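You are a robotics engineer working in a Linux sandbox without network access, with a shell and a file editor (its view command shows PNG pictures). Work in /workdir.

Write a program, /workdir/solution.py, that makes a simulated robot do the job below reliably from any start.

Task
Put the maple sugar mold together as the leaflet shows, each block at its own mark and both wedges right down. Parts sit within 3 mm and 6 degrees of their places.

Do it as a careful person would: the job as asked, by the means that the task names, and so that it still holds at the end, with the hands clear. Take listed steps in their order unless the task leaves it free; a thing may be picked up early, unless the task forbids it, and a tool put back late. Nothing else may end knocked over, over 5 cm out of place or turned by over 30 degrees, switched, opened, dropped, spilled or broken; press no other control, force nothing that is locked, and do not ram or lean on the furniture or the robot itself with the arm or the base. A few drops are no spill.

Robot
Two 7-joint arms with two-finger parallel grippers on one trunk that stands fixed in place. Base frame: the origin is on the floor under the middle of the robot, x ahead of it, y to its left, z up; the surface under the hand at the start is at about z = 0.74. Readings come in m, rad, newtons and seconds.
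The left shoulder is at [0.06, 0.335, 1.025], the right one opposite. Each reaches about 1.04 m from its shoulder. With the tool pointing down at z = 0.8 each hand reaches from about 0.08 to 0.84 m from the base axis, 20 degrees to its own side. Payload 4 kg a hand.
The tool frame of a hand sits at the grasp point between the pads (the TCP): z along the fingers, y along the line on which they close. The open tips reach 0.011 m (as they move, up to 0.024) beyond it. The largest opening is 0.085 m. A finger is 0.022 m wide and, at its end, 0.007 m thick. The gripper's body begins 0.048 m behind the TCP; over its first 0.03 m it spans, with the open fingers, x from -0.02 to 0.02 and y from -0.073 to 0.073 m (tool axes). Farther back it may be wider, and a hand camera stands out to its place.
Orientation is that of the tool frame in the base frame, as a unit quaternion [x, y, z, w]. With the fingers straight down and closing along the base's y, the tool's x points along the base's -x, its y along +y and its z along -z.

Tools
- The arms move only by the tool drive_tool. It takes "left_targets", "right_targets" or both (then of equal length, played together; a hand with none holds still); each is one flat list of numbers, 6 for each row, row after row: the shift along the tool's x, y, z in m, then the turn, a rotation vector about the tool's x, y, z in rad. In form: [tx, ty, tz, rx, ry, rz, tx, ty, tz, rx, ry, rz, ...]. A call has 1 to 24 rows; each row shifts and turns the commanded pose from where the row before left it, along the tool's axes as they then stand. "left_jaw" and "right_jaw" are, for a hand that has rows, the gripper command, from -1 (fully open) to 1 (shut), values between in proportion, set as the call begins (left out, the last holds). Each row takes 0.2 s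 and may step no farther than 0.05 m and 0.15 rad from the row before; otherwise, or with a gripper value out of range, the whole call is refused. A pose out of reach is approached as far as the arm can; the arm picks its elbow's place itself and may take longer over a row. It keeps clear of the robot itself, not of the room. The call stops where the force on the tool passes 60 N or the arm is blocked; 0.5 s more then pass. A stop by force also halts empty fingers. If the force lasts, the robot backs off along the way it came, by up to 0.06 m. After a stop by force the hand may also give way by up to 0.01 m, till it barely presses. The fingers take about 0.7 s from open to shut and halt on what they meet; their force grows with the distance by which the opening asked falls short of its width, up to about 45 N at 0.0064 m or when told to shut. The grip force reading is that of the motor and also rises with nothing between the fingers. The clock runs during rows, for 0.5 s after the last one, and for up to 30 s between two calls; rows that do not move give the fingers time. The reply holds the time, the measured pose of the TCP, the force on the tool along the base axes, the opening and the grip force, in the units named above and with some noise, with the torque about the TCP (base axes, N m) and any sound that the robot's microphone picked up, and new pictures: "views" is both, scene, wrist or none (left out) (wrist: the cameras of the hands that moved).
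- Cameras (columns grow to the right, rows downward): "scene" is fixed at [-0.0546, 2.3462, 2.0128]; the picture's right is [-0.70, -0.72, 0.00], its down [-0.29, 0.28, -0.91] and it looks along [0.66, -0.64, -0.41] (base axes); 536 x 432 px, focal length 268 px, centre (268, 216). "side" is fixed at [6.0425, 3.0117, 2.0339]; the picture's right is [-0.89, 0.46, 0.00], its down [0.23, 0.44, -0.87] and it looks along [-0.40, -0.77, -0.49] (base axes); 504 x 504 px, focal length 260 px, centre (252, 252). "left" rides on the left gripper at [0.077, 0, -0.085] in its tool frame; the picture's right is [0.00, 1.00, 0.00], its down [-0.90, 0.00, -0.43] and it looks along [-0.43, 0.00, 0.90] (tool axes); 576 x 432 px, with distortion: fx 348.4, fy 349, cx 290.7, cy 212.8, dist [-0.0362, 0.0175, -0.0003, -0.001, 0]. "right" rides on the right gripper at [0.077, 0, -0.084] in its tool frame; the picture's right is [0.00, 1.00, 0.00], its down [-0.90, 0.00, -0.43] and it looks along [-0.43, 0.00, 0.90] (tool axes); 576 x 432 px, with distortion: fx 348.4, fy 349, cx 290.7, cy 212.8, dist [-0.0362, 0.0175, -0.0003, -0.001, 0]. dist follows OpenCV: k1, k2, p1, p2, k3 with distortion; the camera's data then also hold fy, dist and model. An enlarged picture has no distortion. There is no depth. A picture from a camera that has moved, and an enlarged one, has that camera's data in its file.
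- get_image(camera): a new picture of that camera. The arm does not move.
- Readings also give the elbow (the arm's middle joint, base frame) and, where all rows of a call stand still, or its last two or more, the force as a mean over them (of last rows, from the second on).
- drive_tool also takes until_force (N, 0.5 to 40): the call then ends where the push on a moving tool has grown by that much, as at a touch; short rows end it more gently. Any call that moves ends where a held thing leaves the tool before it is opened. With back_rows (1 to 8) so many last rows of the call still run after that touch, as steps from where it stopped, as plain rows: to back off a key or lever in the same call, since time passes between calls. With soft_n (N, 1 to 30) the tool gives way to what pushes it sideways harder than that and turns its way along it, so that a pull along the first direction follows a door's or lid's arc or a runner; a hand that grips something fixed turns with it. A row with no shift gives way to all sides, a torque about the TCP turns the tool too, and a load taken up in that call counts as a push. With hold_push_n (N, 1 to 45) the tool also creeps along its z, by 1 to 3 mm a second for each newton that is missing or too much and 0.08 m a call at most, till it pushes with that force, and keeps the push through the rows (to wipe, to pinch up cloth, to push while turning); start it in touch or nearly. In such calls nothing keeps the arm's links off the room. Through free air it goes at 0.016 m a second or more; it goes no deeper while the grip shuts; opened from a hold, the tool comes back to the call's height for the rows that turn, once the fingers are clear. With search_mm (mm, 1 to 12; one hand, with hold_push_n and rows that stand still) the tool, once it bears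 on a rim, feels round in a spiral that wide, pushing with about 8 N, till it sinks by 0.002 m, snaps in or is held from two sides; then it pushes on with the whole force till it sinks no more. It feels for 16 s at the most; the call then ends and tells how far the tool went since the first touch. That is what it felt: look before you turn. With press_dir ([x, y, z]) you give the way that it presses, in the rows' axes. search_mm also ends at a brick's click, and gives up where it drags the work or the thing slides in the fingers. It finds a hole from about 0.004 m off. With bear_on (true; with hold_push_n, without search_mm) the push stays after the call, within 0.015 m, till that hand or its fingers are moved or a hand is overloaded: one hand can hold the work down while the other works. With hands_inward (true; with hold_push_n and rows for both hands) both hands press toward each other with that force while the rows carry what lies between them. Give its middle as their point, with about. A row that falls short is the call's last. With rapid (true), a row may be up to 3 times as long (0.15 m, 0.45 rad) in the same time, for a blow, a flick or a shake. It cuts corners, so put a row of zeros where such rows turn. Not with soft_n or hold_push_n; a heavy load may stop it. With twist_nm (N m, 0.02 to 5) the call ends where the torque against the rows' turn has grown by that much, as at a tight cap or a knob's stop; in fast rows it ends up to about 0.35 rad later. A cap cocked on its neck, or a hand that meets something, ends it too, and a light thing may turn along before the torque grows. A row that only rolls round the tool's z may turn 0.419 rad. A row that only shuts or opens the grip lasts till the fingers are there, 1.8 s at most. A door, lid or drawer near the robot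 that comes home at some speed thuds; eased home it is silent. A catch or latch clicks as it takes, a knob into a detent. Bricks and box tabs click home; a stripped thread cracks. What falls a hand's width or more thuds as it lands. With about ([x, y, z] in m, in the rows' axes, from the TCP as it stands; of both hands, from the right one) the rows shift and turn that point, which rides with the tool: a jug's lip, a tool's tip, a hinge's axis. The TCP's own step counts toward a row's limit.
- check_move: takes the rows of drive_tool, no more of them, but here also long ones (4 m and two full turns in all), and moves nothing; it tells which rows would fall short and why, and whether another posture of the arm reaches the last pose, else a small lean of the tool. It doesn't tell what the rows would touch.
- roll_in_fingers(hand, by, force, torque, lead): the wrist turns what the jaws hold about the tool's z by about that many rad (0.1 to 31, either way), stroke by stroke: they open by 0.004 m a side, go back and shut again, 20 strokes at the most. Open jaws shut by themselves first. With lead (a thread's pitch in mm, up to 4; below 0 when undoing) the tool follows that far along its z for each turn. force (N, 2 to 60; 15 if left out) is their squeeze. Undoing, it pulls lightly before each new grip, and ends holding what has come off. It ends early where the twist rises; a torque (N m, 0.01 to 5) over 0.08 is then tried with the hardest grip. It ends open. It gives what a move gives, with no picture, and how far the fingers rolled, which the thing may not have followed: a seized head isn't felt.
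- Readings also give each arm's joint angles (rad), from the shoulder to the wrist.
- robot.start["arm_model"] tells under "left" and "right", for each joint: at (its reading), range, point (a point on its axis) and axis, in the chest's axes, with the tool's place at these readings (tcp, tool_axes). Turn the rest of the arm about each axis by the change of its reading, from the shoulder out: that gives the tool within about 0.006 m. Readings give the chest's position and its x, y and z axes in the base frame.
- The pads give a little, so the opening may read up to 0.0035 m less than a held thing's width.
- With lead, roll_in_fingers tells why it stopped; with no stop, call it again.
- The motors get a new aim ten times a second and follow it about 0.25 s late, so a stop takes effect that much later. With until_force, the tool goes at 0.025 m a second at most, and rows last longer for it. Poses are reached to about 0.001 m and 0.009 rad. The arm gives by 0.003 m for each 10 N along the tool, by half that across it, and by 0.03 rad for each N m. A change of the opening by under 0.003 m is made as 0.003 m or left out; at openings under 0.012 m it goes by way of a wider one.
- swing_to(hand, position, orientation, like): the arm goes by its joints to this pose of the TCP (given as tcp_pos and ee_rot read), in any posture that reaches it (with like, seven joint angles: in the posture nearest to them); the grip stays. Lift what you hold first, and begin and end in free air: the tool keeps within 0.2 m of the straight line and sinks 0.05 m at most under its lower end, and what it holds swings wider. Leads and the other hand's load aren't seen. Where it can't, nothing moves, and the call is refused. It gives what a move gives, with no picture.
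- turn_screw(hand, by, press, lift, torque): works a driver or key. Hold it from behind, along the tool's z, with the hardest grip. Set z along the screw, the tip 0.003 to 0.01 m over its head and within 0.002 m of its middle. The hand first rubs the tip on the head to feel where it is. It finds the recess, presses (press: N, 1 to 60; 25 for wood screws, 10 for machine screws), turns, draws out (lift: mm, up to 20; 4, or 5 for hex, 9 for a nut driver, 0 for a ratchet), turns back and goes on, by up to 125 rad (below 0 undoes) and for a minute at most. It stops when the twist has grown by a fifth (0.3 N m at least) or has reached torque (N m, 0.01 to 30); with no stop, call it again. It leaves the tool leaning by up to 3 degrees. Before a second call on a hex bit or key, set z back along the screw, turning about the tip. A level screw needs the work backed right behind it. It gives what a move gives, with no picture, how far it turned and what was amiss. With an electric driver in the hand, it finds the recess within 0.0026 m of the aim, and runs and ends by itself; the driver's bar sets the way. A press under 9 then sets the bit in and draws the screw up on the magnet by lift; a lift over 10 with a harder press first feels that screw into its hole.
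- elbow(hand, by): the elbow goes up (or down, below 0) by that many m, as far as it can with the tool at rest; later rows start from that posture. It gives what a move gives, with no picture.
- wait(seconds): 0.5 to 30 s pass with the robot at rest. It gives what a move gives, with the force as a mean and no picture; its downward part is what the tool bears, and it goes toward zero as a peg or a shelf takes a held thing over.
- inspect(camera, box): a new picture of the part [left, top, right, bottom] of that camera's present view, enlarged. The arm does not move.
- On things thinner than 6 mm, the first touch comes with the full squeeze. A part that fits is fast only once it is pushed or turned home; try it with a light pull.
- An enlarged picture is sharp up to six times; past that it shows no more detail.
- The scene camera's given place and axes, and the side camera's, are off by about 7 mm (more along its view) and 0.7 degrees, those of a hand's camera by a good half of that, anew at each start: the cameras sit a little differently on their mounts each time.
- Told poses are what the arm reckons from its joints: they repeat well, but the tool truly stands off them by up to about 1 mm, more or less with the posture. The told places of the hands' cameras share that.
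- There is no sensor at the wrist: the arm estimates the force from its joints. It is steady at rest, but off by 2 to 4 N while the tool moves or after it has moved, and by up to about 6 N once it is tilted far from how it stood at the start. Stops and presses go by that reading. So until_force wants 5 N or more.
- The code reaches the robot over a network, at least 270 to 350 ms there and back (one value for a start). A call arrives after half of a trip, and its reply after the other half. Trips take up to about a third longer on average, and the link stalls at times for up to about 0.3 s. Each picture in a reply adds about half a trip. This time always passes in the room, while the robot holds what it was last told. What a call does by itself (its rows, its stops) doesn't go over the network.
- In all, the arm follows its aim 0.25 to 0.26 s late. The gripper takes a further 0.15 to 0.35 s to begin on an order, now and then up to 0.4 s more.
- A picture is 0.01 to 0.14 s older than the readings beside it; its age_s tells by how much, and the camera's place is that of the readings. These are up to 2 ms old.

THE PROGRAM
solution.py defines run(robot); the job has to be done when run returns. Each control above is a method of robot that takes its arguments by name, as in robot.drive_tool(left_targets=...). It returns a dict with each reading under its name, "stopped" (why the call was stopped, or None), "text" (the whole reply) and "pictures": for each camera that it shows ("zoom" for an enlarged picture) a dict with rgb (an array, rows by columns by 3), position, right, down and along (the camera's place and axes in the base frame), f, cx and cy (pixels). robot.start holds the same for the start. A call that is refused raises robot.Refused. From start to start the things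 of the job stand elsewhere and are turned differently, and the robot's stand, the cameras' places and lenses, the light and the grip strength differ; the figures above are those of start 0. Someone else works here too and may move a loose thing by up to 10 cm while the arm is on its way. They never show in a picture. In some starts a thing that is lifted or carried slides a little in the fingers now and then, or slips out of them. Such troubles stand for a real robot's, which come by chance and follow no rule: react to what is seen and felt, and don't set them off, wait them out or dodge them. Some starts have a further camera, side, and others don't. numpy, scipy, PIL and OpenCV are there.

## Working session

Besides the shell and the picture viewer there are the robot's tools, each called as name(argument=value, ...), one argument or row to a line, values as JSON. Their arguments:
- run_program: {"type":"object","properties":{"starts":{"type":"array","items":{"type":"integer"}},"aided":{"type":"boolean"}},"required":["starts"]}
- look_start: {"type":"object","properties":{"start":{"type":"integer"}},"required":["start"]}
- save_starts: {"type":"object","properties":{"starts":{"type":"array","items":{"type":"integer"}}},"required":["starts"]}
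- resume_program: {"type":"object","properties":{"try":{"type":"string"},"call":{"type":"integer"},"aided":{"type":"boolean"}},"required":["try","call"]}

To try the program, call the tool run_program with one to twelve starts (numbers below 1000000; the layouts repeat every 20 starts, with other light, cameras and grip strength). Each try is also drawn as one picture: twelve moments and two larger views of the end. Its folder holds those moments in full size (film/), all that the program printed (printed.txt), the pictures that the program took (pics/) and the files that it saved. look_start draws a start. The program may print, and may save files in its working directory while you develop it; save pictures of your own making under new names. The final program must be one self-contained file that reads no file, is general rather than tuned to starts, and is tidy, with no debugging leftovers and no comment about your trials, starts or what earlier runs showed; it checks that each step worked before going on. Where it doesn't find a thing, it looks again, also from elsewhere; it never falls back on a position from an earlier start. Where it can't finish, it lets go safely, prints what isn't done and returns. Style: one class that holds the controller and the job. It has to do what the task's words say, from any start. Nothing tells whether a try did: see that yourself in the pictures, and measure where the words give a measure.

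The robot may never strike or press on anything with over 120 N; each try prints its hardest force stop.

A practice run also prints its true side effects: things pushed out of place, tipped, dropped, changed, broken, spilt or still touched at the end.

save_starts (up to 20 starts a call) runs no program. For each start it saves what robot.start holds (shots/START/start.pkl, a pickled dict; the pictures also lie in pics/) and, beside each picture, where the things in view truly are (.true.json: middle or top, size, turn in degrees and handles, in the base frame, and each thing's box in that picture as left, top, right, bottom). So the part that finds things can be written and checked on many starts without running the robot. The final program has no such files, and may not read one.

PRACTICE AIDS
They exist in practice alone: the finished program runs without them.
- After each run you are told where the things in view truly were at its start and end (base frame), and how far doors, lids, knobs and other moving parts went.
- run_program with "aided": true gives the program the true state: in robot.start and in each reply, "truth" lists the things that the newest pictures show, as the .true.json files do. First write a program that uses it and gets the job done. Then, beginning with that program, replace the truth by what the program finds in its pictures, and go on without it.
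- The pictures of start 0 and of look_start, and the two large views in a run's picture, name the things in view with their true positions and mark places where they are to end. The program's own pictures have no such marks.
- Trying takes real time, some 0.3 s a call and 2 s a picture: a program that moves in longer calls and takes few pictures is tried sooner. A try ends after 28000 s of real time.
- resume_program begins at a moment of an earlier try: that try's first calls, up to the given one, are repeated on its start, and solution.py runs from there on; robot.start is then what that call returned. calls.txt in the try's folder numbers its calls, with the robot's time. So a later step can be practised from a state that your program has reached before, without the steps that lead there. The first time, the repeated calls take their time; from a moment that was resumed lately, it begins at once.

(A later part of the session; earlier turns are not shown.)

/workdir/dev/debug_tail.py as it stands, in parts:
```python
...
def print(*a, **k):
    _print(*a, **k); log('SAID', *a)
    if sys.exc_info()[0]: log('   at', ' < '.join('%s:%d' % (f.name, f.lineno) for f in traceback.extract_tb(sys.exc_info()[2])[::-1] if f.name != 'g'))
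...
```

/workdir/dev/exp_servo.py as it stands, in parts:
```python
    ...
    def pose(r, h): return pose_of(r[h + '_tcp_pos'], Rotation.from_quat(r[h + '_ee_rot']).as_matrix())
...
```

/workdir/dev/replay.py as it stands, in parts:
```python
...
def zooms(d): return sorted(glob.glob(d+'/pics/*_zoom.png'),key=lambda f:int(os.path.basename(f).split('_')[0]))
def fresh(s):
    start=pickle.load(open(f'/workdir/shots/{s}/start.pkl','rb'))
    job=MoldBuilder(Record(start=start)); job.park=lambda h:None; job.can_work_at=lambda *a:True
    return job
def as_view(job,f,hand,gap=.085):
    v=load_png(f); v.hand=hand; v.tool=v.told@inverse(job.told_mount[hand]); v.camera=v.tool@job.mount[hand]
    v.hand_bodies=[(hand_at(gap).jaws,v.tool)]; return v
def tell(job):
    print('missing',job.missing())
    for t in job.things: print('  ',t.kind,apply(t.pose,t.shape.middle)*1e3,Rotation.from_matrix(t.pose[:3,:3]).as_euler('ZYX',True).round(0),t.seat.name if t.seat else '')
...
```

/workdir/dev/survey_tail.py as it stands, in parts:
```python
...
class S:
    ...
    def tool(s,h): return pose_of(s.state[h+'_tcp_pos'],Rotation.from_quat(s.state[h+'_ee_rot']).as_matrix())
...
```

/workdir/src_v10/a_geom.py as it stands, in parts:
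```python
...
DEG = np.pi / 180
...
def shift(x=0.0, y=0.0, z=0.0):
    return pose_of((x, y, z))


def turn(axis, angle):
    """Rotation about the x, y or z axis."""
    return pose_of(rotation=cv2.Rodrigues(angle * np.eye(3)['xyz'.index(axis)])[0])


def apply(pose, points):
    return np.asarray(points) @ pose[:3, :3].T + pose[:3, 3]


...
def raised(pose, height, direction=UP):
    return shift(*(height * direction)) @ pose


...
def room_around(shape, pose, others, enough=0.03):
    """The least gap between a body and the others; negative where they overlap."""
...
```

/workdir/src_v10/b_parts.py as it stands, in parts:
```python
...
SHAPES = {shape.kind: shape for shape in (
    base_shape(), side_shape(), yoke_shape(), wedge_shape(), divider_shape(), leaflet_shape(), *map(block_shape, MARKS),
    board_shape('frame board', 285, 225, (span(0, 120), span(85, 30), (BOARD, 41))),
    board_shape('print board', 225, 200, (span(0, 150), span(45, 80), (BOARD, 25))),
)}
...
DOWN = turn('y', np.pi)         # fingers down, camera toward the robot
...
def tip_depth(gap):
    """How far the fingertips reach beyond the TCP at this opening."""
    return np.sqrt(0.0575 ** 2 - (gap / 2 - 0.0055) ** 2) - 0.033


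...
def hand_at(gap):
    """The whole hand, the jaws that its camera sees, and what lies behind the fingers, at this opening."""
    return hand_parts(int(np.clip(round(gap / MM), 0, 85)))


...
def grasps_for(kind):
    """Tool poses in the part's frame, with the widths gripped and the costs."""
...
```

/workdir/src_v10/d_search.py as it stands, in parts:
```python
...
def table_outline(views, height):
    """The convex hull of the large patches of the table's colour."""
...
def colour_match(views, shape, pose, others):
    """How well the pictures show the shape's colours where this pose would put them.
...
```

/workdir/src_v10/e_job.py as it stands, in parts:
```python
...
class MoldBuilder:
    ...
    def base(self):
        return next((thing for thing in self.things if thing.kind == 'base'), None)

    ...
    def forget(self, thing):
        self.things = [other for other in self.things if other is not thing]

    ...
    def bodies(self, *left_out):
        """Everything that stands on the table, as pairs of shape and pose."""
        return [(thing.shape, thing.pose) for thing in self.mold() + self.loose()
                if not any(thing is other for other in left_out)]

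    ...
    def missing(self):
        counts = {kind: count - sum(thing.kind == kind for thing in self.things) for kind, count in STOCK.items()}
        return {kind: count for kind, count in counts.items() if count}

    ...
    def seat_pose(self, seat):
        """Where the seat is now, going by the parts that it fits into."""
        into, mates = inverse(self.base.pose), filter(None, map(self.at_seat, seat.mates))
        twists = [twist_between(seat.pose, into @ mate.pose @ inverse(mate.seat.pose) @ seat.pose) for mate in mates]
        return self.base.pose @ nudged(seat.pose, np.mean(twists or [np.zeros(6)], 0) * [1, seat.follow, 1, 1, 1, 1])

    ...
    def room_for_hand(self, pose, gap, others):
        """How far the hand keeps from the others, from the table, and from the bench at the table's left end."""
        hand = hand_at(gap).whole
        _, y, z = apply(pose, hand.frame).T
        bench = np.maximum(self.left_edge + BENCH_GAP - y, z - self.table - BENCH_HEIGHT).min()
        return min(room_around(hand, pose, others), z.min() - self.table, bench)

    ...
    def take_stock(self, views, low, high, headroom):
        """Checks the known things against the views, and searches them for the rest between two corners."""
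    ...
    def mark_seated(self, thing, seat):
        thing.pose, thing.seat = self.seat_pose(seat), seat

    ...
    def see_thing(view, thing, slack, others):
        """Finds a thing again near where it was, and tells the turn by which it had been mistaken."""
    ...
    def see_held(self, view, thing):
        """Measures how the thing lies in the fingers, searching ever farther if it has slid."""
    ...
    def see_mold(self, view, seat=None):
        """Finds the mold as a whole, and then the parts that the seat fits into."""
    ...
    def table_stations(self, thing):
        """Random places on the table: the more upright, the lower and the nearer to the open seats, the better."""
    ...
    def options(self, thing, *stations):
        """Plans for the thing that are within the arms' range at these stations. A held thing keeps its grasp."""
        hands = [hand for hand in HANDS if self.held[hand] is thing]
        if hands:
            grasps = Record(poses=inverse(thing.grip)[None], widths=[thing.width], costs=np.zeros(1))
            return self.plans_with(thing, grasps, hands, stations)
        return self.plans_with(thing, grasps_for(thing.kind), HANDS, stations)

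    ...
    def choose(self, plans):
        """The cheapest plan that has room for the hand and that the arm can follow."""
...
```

View /workdir/pics/t.jpg

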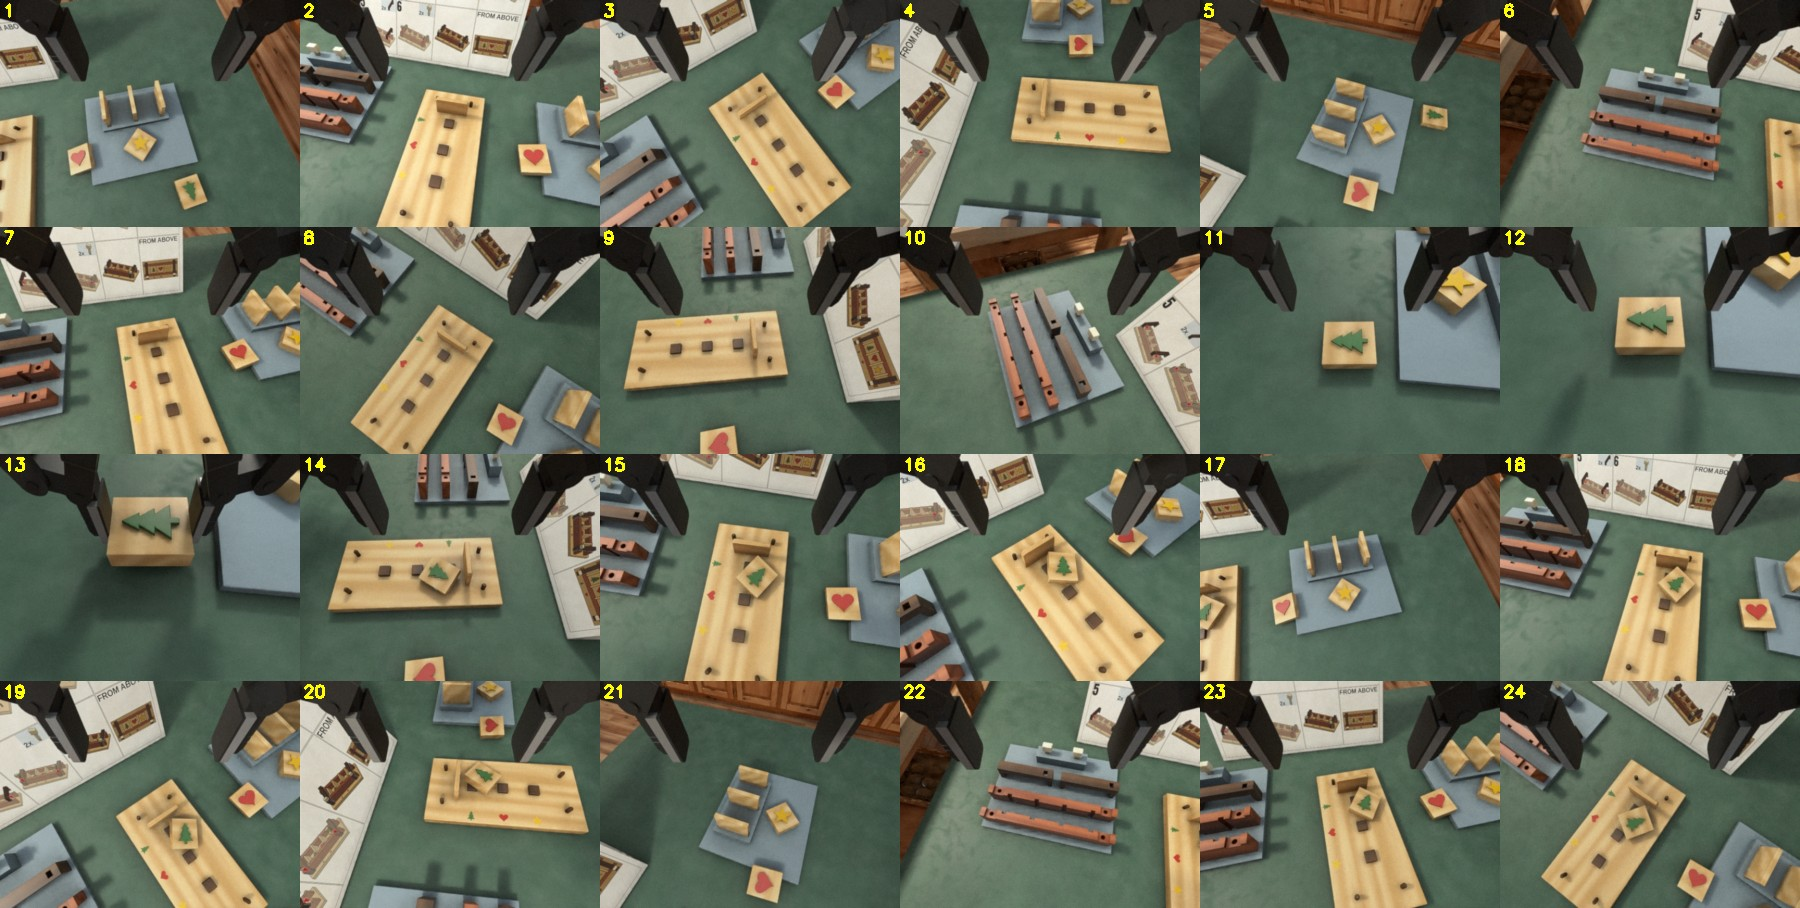

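```bash
cd /workdir && cat > dev/r220.py <<'EOF'
exec(open('/workdir/dev/replay.py').read().split("if __name__")[0])
import time
F=zooms('/workdir/runs/041_start220')
job=fresh(220)
V=[as_view(job,f,h) for f,h in zip(F[:10],['right']*5+['left']*5)]
hull=table_outline(V,job.table); job.outline,job.left_edge=hull.equations,hull.max_bound[1]
job.take_stock(V,(.2,-.72),(1.05,.72),.02); tell(job)
for t in job.things: del t.shape
pickle.dump({k:v for k,v in vars(job).items() if k not in('robot','readings','park','can_work_at','steps')},open('/workdir/dev/s220.pkl','wb'))
EOF
time python dev/r220.py
cat > dev/r220b.py <<'EOF'
exec(open('/workdir/dev/replay.py').read().split("if __name__")[0])
import time
F=zooms('/workdir/runs/041_start220')
def state():
    job=fresh(220); vars(job).update(pickle.load(open('/workdir/dev/s220.pkl','rb')))
    for t in job.things: t.shape=SHAPES[t.kind]
    job.forget(next(t for t in job.things if t.kind=='tree')); return job
def desc(job,sh,p): 
    q=inverse(job.base.pose)@p
    return '%s %s'%(apply(q,sh.middle)*1e3,Rotation.from_matrix(q[:3,:3]).as_euler('ZYX',True).round(0))
if __name__=='__main__':
    job=state(); V=[as_view(job,F[i-1],'right') for i in (14,15,16)]
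    bf=best_fit
    def best_fit(views,shape,guess,others):
        f=bf(views,shape,guess,others)
        if shape.kind=='tree': print(desc(job,shape,guess),'->',desc(job,shape,f.pose),'merit %.2f sup %.2f n %d col %.2f room %.1f'%(f.merit,f.support,f.count,colour_match(views,shape,f.pose,others),1e3*room_around(shape,f.pose,others)))
        return f
    c=np.array([.55,-.01]); job.take_stock(V,c-.22,c+.22,.07); print(job.missing())
EOF
time python dev/r220b.py 2>&1 | grep -v "^$" | head -100
```

```text
missing {}
   base [503.95  -5.82 772.39] [-180.    0.    0.] 
   leaflet [846.43  77.14 877.95] [88. -0.  0.] 
   print board [ 565.41 -304.9   754.18] [-90.  -0.  -0.] 
   frame board [598.37 319.08 762.43] [-90.  -0.  -0.] 
   side [508.21 319.21 773.4 ] [-90.  -0.   0.] 
   side [560.23 319.09 773.24] [90.  0. -0.] 
   divider [ 609.88 -364.95  783.12] [-90.  -0.   0.] 
   divider [ 609.85 -305.16  782.99] [-90.  -0.   0.] 
   divider [ 610.07 -245.19  783.37] [90.  0. -0.] 
   tree [ 413.89 -383.96  748.72] [95.  0.  0.] 
   heart [ 522.27 -176.12  754.36] [-85. -15.  -1.] 
   star [ 525.35 -304.37  758.7 ] [45.  0.  0.] 
   wedge [682.97 283.72 781.65] [-88.  -0.   0.] 
   wedge [682.75 353.9  781.78] [90. -0.  0.] 
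   yoke [619.72 246.93 773.8 ] [-0. -0.  0.] 
   yoke [620.35 390.77 772.66] [-0.  0. -0.] 
[-58.    3.5  26. ] [0. 0. 0.] -> [-51.35   3.17  28.79] [-14.  -0.   0.] merit 0.16 sup 0.32 n 984 col 0.00 room -4.2
[-57.99   3.54  38.  ] [0. 0. 0.] -> [-51.17   2.72  35.21] [-14.  -0.  -0.] merit 0.16 sup 0.32 n 984 col 0.00 room 1.8
[-57.97   3.59  50.  ] [0. 0. 0.] -> [-60.55  -2.59  51.48] [25.  0.  0.] merit 0.13 sup 0.27 n 882 col 0.00 room -3.5
[-18.63 166.08  19.18] [-82.  -0.  -0.] -> [-17.59 168.22   7.48] [-85.  -0.   1.] merit 0.38 sup 0.75 n 317 col 0.00 room -7.9
[-19.25 169.42  20.66] [-168.   -0.    0.] -> [-15.83 171.26   7.86] [-175.    0.    0.] merit 0.37 sup 0.74 n 244 col 0.00 room -7.9
[-18.42 168.73  26.12] [94.  0.  0.] -> [-18.78 169.    15.33] [-84.  15.  -2.] merit 0.31 sup 0.63 n 443 col 0.00 room -6.9
[-17.09 166.85  22.31] [10.  0. -0.] -> [-16.67 171.06   8.01] [-174.   -1.    0.] merit 0.38 sup 0.77 n 309 col 0.00 room -8.0
[-95.98 238.53  51.83] [-84.  -0.  -0.] -> [-96.08 243.57  58.08] [ 3.  4. 35.] merit 0.25 sup 0.51 n 230 col 0.00 room -3.9
[116.98  41.02  20.05] [-0.  0. -0.] -> [117.84  42.5    8.44] [  1.  -4. -15.] merit 0.18 sup 0.39 n 387 col 0.00 room -7.5
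[-120.67   41.42   17.05] [178.  -0.   0.] -> [-117.87   41.6    10.39] [-180.   -0.    0.] merit 0.24 sup 0.48 n 579 col 0.00 room -7.6
[-117.35  -42.71   17.86] [179.  -0.   0.] -> [-118.9   -41.6    10.17] [180.  -0.  -1.] merit 0.28 sup 0.56 n 281 col 0.00 room -7.8
[-113.69   43.82   23.74] [93.  0.  0.] -> [-117.79   41.65   10.37] [-180.    0.    0.] merit 0.24 sup 0.49 n 610 col 0.00 room -7.6
[ -2.92 171.49  25.5 ] [-107.   90.   56.] -> [ -4.45 174.32  28.18] [-96.  90.  59.] merit 0.23 sup 0.25 n 563 col 0.71 room -8.0
[  0.   163.83  28.01] [-107.   90. -115.] -> [  0.74 173.75  28.25] [-137.   89. -145.] merit 0.32 sup 0.36 n 712 col 0.55 room -7.7
[-35.94 164.66  33.19] [-107.   90.   66.] -> [-38.12 171.14  32.56] [-60.  90. 112.] merit 0.31 sup 0.35 n 392 col 0.57 room -7.8
[27.97  5.14 31.82] [-107.   90.   24.] -> [39.97  1.33 27.51] [-113.   90.  -16.] merit 0.22 sup 0.24 n 635 col 0.70 room -7.2
[ -2.92 171.49  25.5 ] [ 73. -90. 124.] -> [ -5.75 173.89  27.82] [  21.  -81. -177.] merit 0.26 sup 0.30 n 507 col 0.68 room -8.0
[  0.   163.83  28.01] [ 73. -90. -65.] -> [  0.48 174.03  29.39] [ 38. -89. -31.] merit 0.31 sup 0.34 n 753 col 0.65 room -8.0
[-35.94 164.66  33.19] [ 73. -90. 114.] -> [-25.8  172.1   29.27] [ 22. -82. 175.] merit 0.16 sup 0.26 n 469 col 0.21 room -7.8
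[27.97  5.14 31.82] [ 73. -90. 156.] -> [19.27  0.09 34.01] [115. -87. 142.] merit 0.25 sup 0.28 n 752 col 0.77 room -8.0
[  1.47 166.79  29.64] [96.  0. 90.] -> [  0.9  170.73  26.6 ] [97.  0. 90.] merit 0.33 sup 0.35 n 694 col 0.75 room -7.7
[-38.52 164.56  31.03] [-82.  -0.  90.] -> [-37.67 168.15  31.13] [-82.  -0.  90.] merit 0.32 sup 0.36 n 421 col 0.60 room -4.9
[-36.74 165.66  30.85] [92.  0. 90.] -> [-37.42 170.4   29.89] [95. -4. 88.] merit 0.36 sup 0.41 n 353 col 0.63 room -7.9
[  1.04 168.42  33.41] [-85.  -0.  90.] -> [  1.08 171.32  32.53] [-83.  -0.  90.] merit 0.31 sup 0.33 n 716 col 0.68 room -8.0
[  1.47 166.79  29.64] [ 96.   0. -90.] -> [  1.42 170.86  32.8 ] [ 96.   3. -88.] merit 0.32 sup 0.37 n 668 col 0.68 room -7.0
[-38.52 164.56  31.03] [-82.  -0. -90.] -> [-37.74 168.57  31.82] [-83.  -0. -90.] merit 0.34 sup 0.37 n 419 col 0.65 room -7.8
[-36.74 165.66  30.85] [ 92.   0. -90.] -> [-37.46 171.27  30.47] [ 95.  -7. -91.] merit 0.32 sup 0.38 n 335 col 0.56 room -6.8
[  1.04 168.42  33.41] [-85.  -0. -90.] -> [  2.5  171.5   41.36] [-83.  -3. -95.] merit 0.33 sup 0.37 n 637 col 0.68 room -7.8
[-19.25 169.42  20.66] [ 12.   0. 180.] -> [-15.98 171.22   7.51] [-174.    0. -180.] merit 0.65 sup 0.73 n 236 col 0.58 room -8.0
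[-18.42 168.73  26.12] [-86.  -0. 180.] -> [-17.94 169.47  14.67] [ -85.   16. -179.] merit 0.33 sup 0.70 n 582 col 0.00 room -7.6
[-17.09 166.85  22.31] [-170.   -0. -180.] -> [-16.96 171.09   7.54] [-174.   -0. -180.] merit 0.67 sup 0.76 n 269 col 0.56 room -8.0
[-95.98 238.53  51.83] [  96.    0. -180.] -> [-96.22 243.72  57.89] [   3.    5. -145.] merit 0.56 sup 0.57 n 203 col 0.94 room -3.9
[-17.61 165.62  20.09] [-80.  20.  -0.] -> [-18.38 169.49  15.89] [-84.  20.  -0.] merit 0.31 sup 0.62 n 652 col 0.00 room -6.5
[-17.35 165.86  21.8 ] [ 89. -35.  19.] -> [-20.04 171.18  13.87] [-89.  35. -17.] merit 0.26 sup 0.52 n 358 col 0.00 room -7.8
[-17.72 166.46  19.67] [11. -0. 38.] -> [-19.48 173.1   10.9 ] [ 94. -37.   2.] merit 0.33 sup 0.67 n 380 col 0.00 room -8.0
[124.25  45.2    2.11] [ -3. -39.  23.] -> [121.29  40.16   3.63] [  0. -15.  -1.] merit 0.33 sup 0.81 n 112 col 0.00 room -8.0
[-122.86   43.98    6.02] [177. -32.   5.] -> [-121.31   41.19    3.75] [-180.  -18.    6.] merit 0.33 sup 0.70 n 252 col 0.00 room -7.9
[-111.34   46.42   17.73] [98.  2. 23.] -> [-119.04   42.4     2.02] [-89.  -2. -21.] merit 0.36 sup 0.72 n 193 col 0.00 room -8.0
[-81.78 200.53  87.55] [ 119.   57. -152.] -> [-70.5  199.95  86.08] [ 10.  14. 126.] merit 0.58 sup 0.60 n 337 col 0.78 room 10.2
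[-77.17 200.05  89.15] [124.  49.  32.] -> [-78.54 195.06  92.98] [ 21.  27. -49.] merit 0.51 sup 0.52 n 381 col 0.94 room 9.8
[-130.01   43.56   22.37] [179.  57.  -3.] -> [-129.56   38.89   17.54] [175.  64.  -6.] merit 0.27 sup 0.29 n 589 col 0.95 room -7.4
[130.89  37.1   20.05] [62. 46. 53.] -> [127.52  35.6   19.96] [45. 52. 40.] merit 0.27 sup 0.29 n 493 col 0.95 room -7.7
[-130.03  -34.52   22.14] [-166.   57.   12.] -> [-130.33  -31.93   15.79] [-147.   61.   32.] merit 0.28 sup 0.30 n 523 col 0.91 room -7.9
[-127.13   17.11   26.16] [-144.   52.   30.] -> [-125.29    8.79   25.44] [-143.   52.   30.] merit 0.28 sup 0.28 n 759 col 0.96 room -8.0
[-81.78 200.53  87.55] [-61. -57. -28.] -> [-76.52 198.11  88.67] [  4.   6. -54.] merit 0.52 sup 0.52 n 388 col 0.93 room 11.5
[-77.17 200.05  89.15] [-56. -49. 148.] -> [-82.05 198.53  88.28] [-54. -48. -29.] merit 0.53 sup 0.53 n 363 col 0.93 room 10.0
[-130.01   43.56   22.37] [  -1.  -57. -177.] -> [-130.41   38.01   22.6 ] [  -4.  -58. -177.] merit 0.38 sup 0.38 n 723 col 0.95 room -7.8
[130.89  37.1   20.05] [-118.  -46.  127.] -> [127.15  34.88  21.22] [-134.  -53.  141.] merit 0.25 sup 0.26 n 443 col 0.96 room -8.0
[-130.03  -34.52   22.14] [ 14. -57. 168.] -> [-129.31  -33.47   24.76] [ 15. -58. 168.] merit 0.40 sup 0.40 n 750 col 0.90 room -8.0
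[-127.13   17.11   26.16] [ 36. -52. 150.] -> [-128.28    9.97   26.32] [ 37. -52. 150.] merit 0.36 sup 0.36 n 776 col 0.95 room -7.9
[  1.61 166.9   26.25] [100. -37.  83.] -> [ -2.1  169.65  19.24] [-84.  31.  81.] merit 0.43 sup 0.44 n 474 col 0.86 room -7.6
[-80.63 199.83  89.69] [-175.  -17.   60.] -> [-76.75 198.23  88.49] [ 11.  15. -53.] merit 0.57 sup 0.57 n 341 col 0.93 room 10.5
[-78.95 195.81  96.5 ] [-54. -40. 144.] -> [-70.71 196.1   97.39] [ 130.   39. -145.] merit 0.47 sup 0.49 n 263 col 0.79 room 13.7
[-125.45   16.89   28.68] [-116.   33.   47.] -> [-126.32   18.17   25.  ] [-104.   31.   58.] merit 0.29 sup 0.30 n 779 col 0.95 room -8.0
[-38.28 165.68  27.81] [ 95. -18.  91.] -> [-37.68 173.58  23.47] [ 95. -14.  89.] merit 0.38 sup 0.43 n 297 col 0.60 room -7.9
[-124.47   30.53   30.43] [ 97.  10. 121.] -> [-127.58   18.25   27.63] [ 83. -11. 122.] merit 0.38 sup 0.40 n 758 col 0.93 room -8.0
[  1.61 166.9   26.25] [100. -37. -97.] -> [  0.93 168.96  26.6 ] [ 95. -38. -87.] merit 0.33 sup 0.37 n 584 col 0.72 room -7.7
[-80.63 199.83  89.69] [-175.  -17. -120.] -> [-76.94 198.96  87.48] [ 13.  18. -52.] merit 0.59 sup 0.59 n 330 col 0.92 room 9.9
[-78.95 195.81  96.5 ] [-54. -40. -36.] -> [-71.01 193.57  98.64] [-62. -40. -36.] merit 0.35 sup 0.36 n 224 col 0.82 room 19.5
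[-125.45   16.89   28.68] [-116.   33. -133.] -> [-129.03   21.11   25.07] [-134.   49. -142.] merit 0.36 sup 0.38 n 752 col 0.95 room -7.5
[-38.28 165.68  27.81] [ 95. -18. -89.] -> [-35.99 175.04  25.63] [ 91. -18. -89.] merit 0.30 sup 0.36 n 333 col 0.49 room -7.9
[-124.47   30.53   30.43] [ 97.  10. -59.] -> [-126.95   35.61   27.5 ] [ 96.  10. -59.] merit 0.27 sup 0.27 n 695 col 0.94 room -7.4
[-17.61 165.62  20.09] [ 100.  -20. -180.] -> [-17.93 169.5   14.7 ] [ 95. -16. 179.] merit 0.34 sup 0.70 n 577 col 0.00 room -7.6
[-17.35 165.86  21.8 ] [-91.  35. 161.] -> [-18.7  168.84  15.48] [-84.  16. 177.] merit 0.34 sup 0.71 n 466 col 0.00 room -6.7
[-17.72 166.46  19.67] [-169.    0.  142.] -> [-19.55 173.16  10.76] [  94.  -37. -178.] merit 0.60 sup 0.71 n 362 col 0.49 room -7.9
[124.25  45.2    2.11] [177.  39. 157.] -> [120.71  42.44   1.77] [103. -18. 141.] merit 0.49 sup 0.51 n 192 col 0.81 room -7.7
[-122.86   43.98    6.02] [ -3.  32. 175.] -> [-121.15   40.11    3.98] [  0.  17. 175.] merit 0.62 sup 0.68 n 165 col 0.71 room -8.0
[-111.34   46.42   17.73] [-82.  -2. 157.] -> [-118.92   40.35    7.91] [  4.  18. 165.] merit 0.45 sup 0.45 n 240 col 0.93 room -8.0
[-121.15   40.11    3.98] [  0.  17. 158.] -> [-119.66   40.1     4.6 ] [  1.   8. 167.] merit 0.47 sup 0.52 n 154 col 0.72 room -7.9
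[-121.15   40.11    3.98] [   0.   17. -168.] -> [-120.57   41.      5.04] [179. -17. 168.] merit 0.60 sup 0.61 n 189 col 0.84 room -8.0
[-121.15   40.11    3.98] [ -2.  34. 174.] -> [-118.67   40.37    6.44] [ -4.  14. 178.] merit 0.59 sup 0.65 n 147 col 0.72 room -7.8
[-121.15   40.11    3.98] [  1.   0. 175.] -> [-123.28   39.71    4.93] [ -1.   0. 176.] merit 0.37 sup 0.64 n 76 col 0.39 room -6.7
[-121.15   40.11    3.98] [  18.   18. -180.] -> [-121.34   35.97    3.26] [  0.  16. 180.] merit 0.35 sup 0.79 n 129 col 0.00 room -8.0
[-121.15   40.11    3.98] [-18.  15. 170.] -> [-119.72   40.03    3.09] [ -4.  15. 170.] merit 0.49 sup 0.59 n 116 col 0.72 room -7.7
[-19.55 173.16  10.76] [ 94. -37. 165.] -> [-18.39 173.9    9.07] [ 95. -30. 173.] merit 0.73 sup 0.90 n 188 col 0.43 room -7.9
[-19.55 173.16  10.76] [  94.  -37. -161.] -> [-21.73 175.9    4.2 ] [  94.  -37. -162.] merit 0.44 sup 0.60 n 124 col 0.39 room -7.9
[-19.55 173.16  10.76] [  94.  -20. -178.] -> [-17.98 170.96  12.59] [ 96. -21. 178.] merit 0.45 sup 0.94 n 167 col 0.00 room -6.0
[-19.55 173.16  10.76] [  92.  -55. -177.] -> [-18.1  174.05   9.25] [ 96. -31. 179.] merit 0.76 sup 0.98 n 126 col 0.51 room -8.0
[-19.55 173.16  10.76] [115. -36. 169.] -> [-18.49 175.58   7.13] [ 99. -36. 169.] merit 0.45 sup 0.56 n 239 col 0.38 room -8.0
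[-19.55 173.16  10.76] [  72.  -35. -165.] -> [-18.11 174.1    9.08] [ 96. -31. 179.] merit 0.80 sup 0.95 n 157 col 0.51 room -8.0
{'tree': 1}
real	1m24.570s
user	2m25.981s
sys	0m0.456s

real	0m32.700s
user	0m55.819s
sys	0m0.173s
```

```bash
cd /workdir && grep -n "def motif" -A16 src/b_parts.py && grep -n "def block" -A14 src/b_parts.py; sed -n '133,200p;232,298p' src/e_job.py; cat dev/state218.py; cat dev/make.sh
```

```text
12:def motif(name, scale=1.0, at=(0, 0, 16)):
13-    """Outline of a block's picture."""
14-    if name == 'tree':
15-        half = np.array([(0, 19), (7, 7.7), (3.6, 7.7), (10.8, -2.5), (5.5, -2.5), (14, -13), (2.2, -13), (2.2, -19)])
16-        outline = np.vstack([half, half[:0:-1] * (-1, 1)])
17-    elif name == 'star':
18-        angles = np.arange(10) * np.pi / 5
19-        outline = np.c_[np.sin(angles), np.cos(angles)] * np.tile([19.5, 8.7], 5)[:, None] - (0, 1.5)
20-    else:
21-        t = np.arange(24) * np.pi / 12
22-        height = 13 * np.cos(t) - 5 * np.cos(2 * t) - 2 * np.cos(3 * t) - np.cos(4 * t)
23-        outline = 1.08 * np.c_[16 * np.sin(t) ** 3, height + 2.4]
24-    return np.c_[outline * scale, np.zeros(len(outline))] + at
25-
26-
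27-def base_shape():
28-    studs = [bevelled(span(x, 20), span(MIDLINE, 20), (0, PLATE + 7), 1) for x in MARKS.values()]
62:def block_shape(name):
63-    slab, socket = box(span(0, 48.2), span(0, 54), (0, 16)), rectangle(span(0, 20.9), span(0, 20.9), 0)
64-    return make_shape(name, [slab], outlines=[motif(name), socket], relief=3, step=1.5, sanding=0.05)
65-
66-
67-def board_shape(name, length, width, rack):
68-    return make_shape(name, [box(span(0, length), span(0, width), (4, BOARD)), box(*rack)], step=4)
69-
70-
71-def leaflet_shape():
72-    easel = np.vstack([box(span(0, 420), span(0, 193), [0]), box(span(0, 420), span(0, 2), [265])])
73-    return make_shape('leaflet', [easel], step=6)
74-
75-
76-SHAPES = {shape.kind: shape for shape in (
    def room_at(self, hand, pose, gap):
        """How far the hand at this pose, and what it holds, keep from everything else."""
        thing, others = self.held[hand], self.bodies() + self.hand_body(OTHER[hand]) + self.carried(OTHER[hand])
        least = self.room_for_hand(pose, gap, others)
        return min(least, self.room_for_part(thing.shape, pose @ thing.grip, others)) if thing else least

    def room_to_edge(self, shape, pose):
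        """How far the shape keeps from the table's edge."""
        return -(apply(pose, shape.corners)[:, :2] @ self.outline[:, :2].T + self.outline[:, 2]).max()

    # ------------------------------------------------------------ moving

    def note(self, reply):
        self.readings = reply
        for hand in HANDS:
            rotation = Rotation.from_quat(reply[f'{hand}_ee_rot']).as_matrix()
            self.tool[hand] = pose_of(reply[f'{hand}_tcp_pos'], rotation)

    def gap(self, hand):
        return self.readings[f'{hand}_finger_gap']

    def check_holds(self):
        """Moves the held things along with the hands, and makes sure that they are still there."""
        for hand, thing in self.held.items():
            if thing:
                thing.pose = self.tool[hand] @ thing.grip
                if self.gap(hand) < thing.width - 0.0045:
                    self.held[hand], self.active = None, hand
                    self.forget(thing)
                    raise RuntimeError(f'the {thing.kind} slipped out of the {hand} hand')

    def drive(self, hand, poses, gap=None, **options):
        """Drives through the poses until something stops the hand or it falls short."""
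        self.active, rows = hand, rows_through([self.aim[hand], *poses])
        if gap is not None:
            options[f'{hand}_jaw'] = float(np.clip(1 - 2 * gap / WIDEST, -1, 1))
        for first in range(0, len(rows), 24):
            options[f'{hand}_targets'] = np.ravel(rows[first:first + 24]).tolist()
            self.note(self.robot.drive_tool(**options))
            asked = poses[:first + 24][-1]
            self.follow_aim(hand, asked)
            self.check_holds()
            if self.readings['stopped'] or not self.is_near(hand, asked):
                return

    def is_near(self, hand, pose):
        distance, angle = apart(self.tool[hand], pose)
        return distance < 0.02 and angle < 0.15

    def follow_aim(self, hand, asked):
        """Keeps track of the commanded pose, from which rows count; the tool itself scatters round it."""
        error = twist_between(asked, self.tool[hand])
        lost = self.readings['stopped'] or np.linalg.norm(error[:3]) > 0.004 or np.linalg.norm(error[3:]) > 0.05
        self.aim[hand] = nudged(asked, error * (1 if lost else 0.2))

    def set_gap(self, hand, gap):
        self.drive(hand, [self.aim[hand]], gap)

    def settle(self, hand, target):
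        """Goes gently to a nearby pose."""
        for _ in range(2):
            self.drive(hand, glide(self.aim[hand], target, step=0.012, swivel=0.05))
            if apart(self.tool[hand], target)[0] < 0.0015:
                return

    def feel_toward(self, hand, target, force, step=0.002):
        """Moves straight toward the target until something pushes back, and tells how far it still is."""
        self.drive(hand, glide(self.aim[hand], target, step=step), until_force=force)
                   for corners in vias for spin in self.spins(hand, before))

    def clear_ways(self, hand, target, gap):
        """Ways on which the hand and what it holds keep clear of everything: the low and roomy ones first."""
        start, opening = self.tool[hand], max(self.gap(hand), gap or 0)

        def room(pose):
            return self.room_at(hand, pose, opening)

        def aloft(pose, height, inward):
            pose = raised(pose, max(height - pose[2, 3], 0))
            wrist = wrist_from(hand, pose)
            spare = np.hypot(*wrist[:2]) - np.sqrt(max((ARM_LENGTH - 0.008) ** 2 - wrist[2] ** 2, 0.1))
            return raised(pose, -max(spare, inward), unit(wrist * [1, 1, 0])) if height > 0 else pose

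        needed, tight = min(0.015, 0.9 * room(start), 0.9 * room(target)), []
        styles = ((0, False), (0, True), (0.06, False), (0.15, False), (0.1, True))
        for (inward, erect), spin in itertools.product(styles, self.spins(hand, target)):
            for height in [0] * (not inward) + list(self.table + np.arange(0.07, 0.32, 0.02)):
                up, over = aloft(start, height, inward), aloft(target, height, inward)
                across = [aloft(upright(pose), height, inward) for pose in (start, target)] if erect else []
                way = way_through([start, up, *across, over, target], spin)
                tight.append((min(map(room, way)), way))
                if tight[-1][0] >= needed:
                    yield tight.pop()[1]
                    break
        tight.sort(key=lambda entry: -entry[0])
        yield from (way for least, way in tight[:8] if least > min(needed, 0.002) - 0.002)

    def try_travel(self, hand, target, gap=None):
        """Goes to the target if there is a clear way that the arm can follow, and tells whether there was."""
        way = next((way for way in self.clear_ways(hand, target, gap) if self.can_follow(hand, way)), None)
        if way:
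            self.drive(hand, way, gap)
            if not self.is_near(hand, target):
                raise RuntimeError(f'the {hand} hand was held up on its way')
        return bool(way)

    def travel(self, hand, target, gap=None):
        if not self.try_travel(hand, target, gap):
            raise RuntimeError(f'there is no clear way for the {hand} hand')

    def back_off(self, hand, distance):
        """Draws an empty hand back along its fingers, and lifts a full one straight up."""
        tool = self.tool[hand]
        target = raised(tool, distance) if self.held[hand] else tool @ shift(z=-distance)
        self.drive(hand, glide(self.aim[hand], target, step=0.012))

    def park(self, hand):
        """Takes the hand out of the way. There an arm that is wound up swings back into its usual posture."""
        rest, tool = PARKED[hand], self.tool[hand]
        if self.is_near(hand, rest):
            return
        if not self.try_travel(hand, rest) and not self.try_travel(hand, pose_of(rest[:3, 3], tool[:3, :3])):
            self.travel(hand, raised(tool, rest[2, 3] - tool[2, 3]))
        if not self.is_near(hand, rest) or np.abs(self.readings[f'{hand}_joint angles'] - USUAL_JOINTS).max() > 1.5:
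            self.note(self.robot.swing_to(hand=hand, position=rest[:3, 3].tolist(), like=USUAL_JOINTS.tolist(),
                                          orientation=Rotation.from_matrix(rest[:3, :3]).as_quat().tolist()))
            self.aim[hand] = self.tool[hand]
            self.check_holds()

    def unwind(self):
        """Parks an arm whose wrist has flipped over, and so brings it back into its usual posture."""
        for hand in (self.active, OTHER[self.active]):
            if self.readings[f'{hand}_joint angles'][5] < 0:
                self.park(hand)

exec(open('/workdir/dev/wedgefit.py').read().split("CASES=")[0])
job,F,seat,w=staged(37,218,(.407,-.057,91.8),'star-end wedge',114)
v=as_view(job,F[113],'left',.022); job.see_mold(v,seat); job.see_held(v,w); w.troubles=0
job.add('wedge',None); job.mark_seated(job.things[-1],job.steps[4][0])
job.add('frame board',P(.575,.25,job.table,-90)); job.add('print board',P(.553,-.36,job.table,-93)); job.add('leaflet',P(.837,-.108,job.table,86))
V=[as_view(job,f_,h) for f_,h in zip(F[:10],['right']*5+['left']*5)]; hull=table_outline(V,job.table); job.outline,job.left_edge=hull.equations,hull.max_bound[1]
job.mold_lost=False; job.active='left'; job.base_moves=1
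for t in job.things: del t.shape
pickle.dump(({k:v for k,v in vars(job).items() if k not in('robot','readings','park','can_work_at')},0,0),open('/workdir/dev/s218.pkl','wb'))
#!/bin/sh
# make.sh [final | run start call]
cd /workdir; cat src/[a-e]_*.py > solution.py
if [ "$1" != final ]; then
  cat dev/debug_tail.py >> solution.py
  if [ -n "$3" ]; then echo "RESUME = '/workdir/runs/$(printf %03d $1)_start$2/state$3.pkl'" >> solution.py; else echo "RESUME = None" >> solution.py; fi
fi
python -m py_compile solution.py && wc -l solution.py
```

```bash
cd /workdir && cat > dev/r220c.py <<'EOF'
exec(open('/workdir/dev/r220b.py').read().split("if __name__=='__main__'")[0])
job=state(); heart=next(t for t in job.things if t.kind=='heart')
G=grasps_for('heart'); print(len(G.poses))
job.held['left']=heart
i=min(range(len(G.poses)),key=lambda i:G.costs[i]+G.poses[i][2,2]); g0=inverse(G.poses[i]); heart.width=G.widths[i]; print(G.poses[i],heart.width)
pads=shift(z=tip_depth(heart.width)-.007)
for dz in (0,.004,-.004,-.008):
  out=[]
  for a in (-90,-75,-60,-45,-30,-15,0,15,30,45,60,75,90):
    heart.grip=shift(z=dz)@pads@turn('y',a*DEG)@inverse(pads)@g0
    plan=job.choose([p for s in job.table_stations(heart) for p in job.options(heart,s)])
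    out.append('%d:%s'%(a,'-' if not plan else '%.0f'%np.degrees(np.arccos(np.abs(plan.stations[0].pose[2,:3]).max().clip(0,1)))))
  print(dz,' '.join(out),flush=True)
EOF
time python dev/r220c.py
```

```text
3104
[[ 0.    1.    0.    0.  ]
 [ 1.    0.   -0.    0.  ]
 [-0.    0.   -1.    0.02]
 [ 0.    0.    0.    1.  ]] 0.04820000000000001
0 -90:0 -75:0 -60:0 -45:0 -30:- -15:- 0:- 15:- 30:- 45:0 60:0 75:0 90:0
0.004 -90:0 -75:0 -60:0 -45:0 -30:- -15:0 0:0 15:0 30:- 45:0 60:0 75:0 90:0
-0.004 -90:0 -75:- -60:- -45:0 -30:- -15:- 0:- 15:- 30:- 45:0 60:- 75:- 90:0
-0.008 -90:- -75:- -60:- -45:- -30:- -15:- 0:- 15:- 30:- 45:- 60:- 75:- 90:-
real	0m35.571s
user	0m34.298s
sys	0m0.179s
```

```bash
cd /workdir && cat > dev/r220d.py <<'EOF'
exec(open('/workdir/dev/r220b.py').read().split("if __name__=='__main__'")[0])
def held_state(last=85):
    job=state(); heart=next(t for t in job.things if t.kind=='heart'); star=next(t for t in job.things if t.kind=='star')
    job.mark_seated(star,next(s for s in job.steps[0] if s.kind=='star'))
    v=as_view(job,F[73],'left',.07); job.see_thing(v,heart,.006,job.bodies(heart))
    v=as_view(job,F[74],'left',.0475); heart.width=.0482; heart.grip=inverse(v.tool@shift(z=.0))@raised(heart.pose,.012); job.held['left']=heart; heart.troubles=1
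    for n in range(75,last+1):
        v=as_view(job,F[n-1],'left',.0475); job.tool['left']=v.tool
        try: job.see_held(v,heart)
        except RuntimeError as e: print(e); heart.pose=v.tool@heart.grip
        try:
            if n>75: job.see_mold(v)
        except RuntimeError as e: print(e)
        seat=next(s for s in job.steps[0] if s.kind=='heart'); tool=job.seat_pose(seat)@inverse(heart.grip)
        print(n,'grip',heart.grip[:3,3]*1e3,Rotation.from_matrix(heart.grip[:3,:3]@DOWN[:3,:3]).as_euler('YXZ',True).round(0),'tool tilt %.0f'%np.degrees(np.arccos(-v.tool[2,2])),'room now %.1f in seat %.1f'%(1e3*job.room_for_hand(v.tool,.048,job.bodies()),1e3*job.room_for_hand(tool,.048,job.bodies())),'base',job.base.pose[:2,3]*1e3)
    return job,heart
if __name__=='__main__':
    job,heart=held_state()
    print([1e3*room_around(h,inverse(heart.grip),[(heart.shape,np.eye(4))]) for h in (hand_at(heart.width).unpadded,hand_at(heart.width+.008).whole)])
    plan=job.choose([p for s in job.table_stations(heart) for p in job.options(heart,s)]); print(plan and plan.stations[0].pose)
EOF
time python dev/r220d.py
```

```text
75 grip [-6.76 -0.35 25.57] [-0.  1.  0.] tool tilt 15 room now 12.2 in seat 3.8 base [503.95  -5.82]
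76 grip [-6.   -0.31 28.44] [3. 1. 0.] tool tilt 0 room now 22.1 in seat 5.8 base [503.85  -6.65]
77 grip [-3.15 -0.17 28.38] [23. -0. -0.] tool tilt 3 room now 13.6 in seat 2.3 base [503.76  -6.68]
78 grip [-6.5  -0.32 19.23] [46. -1. -0.] tool tilt 24 room now 3.0 in seat -7.9 base [504.51  -6.79]
79 grip [-5.71 -0.05 18.45] [46. -2. -0.] tool tilt 23 room now 0.2 in seat -7.9 base [511.14  -8.2 ]
80 grip [-10.22  -1.87  19.38] [ 2. -1. -1.] tool tilt 37 room now -0.1 in seat -3.0 base [510.9   -8.06]
81 grip [-10.29  -0.13  14.88] [21. -0.  1.] tool tilt 1 room now 2.6 in seat -8.0 base [517.69  -7.03]
82 grip [-9.6  -0.38 13.24] [19.  0.  1.] tool tilt 0 room now -0.9 in seat -7.8 base [519.49  -7.96]
83 grip [-9.53 -0.48 18.89] [20.  1.  1.] tool tilt 19 room now 0.1 in seat -7.8 base [519.19  -7.85]
84 grip [-9.79 -0.37 19.15] [20.  0.  1.] tool tilt 20 room now 0.4 in seat -8.0 base [519.25  -8.12]
85 grip [-9.73 -0.35 19.07] [20.  0.  1.] tool tilt 20 room now 0.3 in seat -8.0 base [521.9  -10.65]
[np.float64(10.884440402683225), np.float64(0.6502914115740499)]
None
real	0m9.182s
user	0m13.748s
sys	0m0.177s
```

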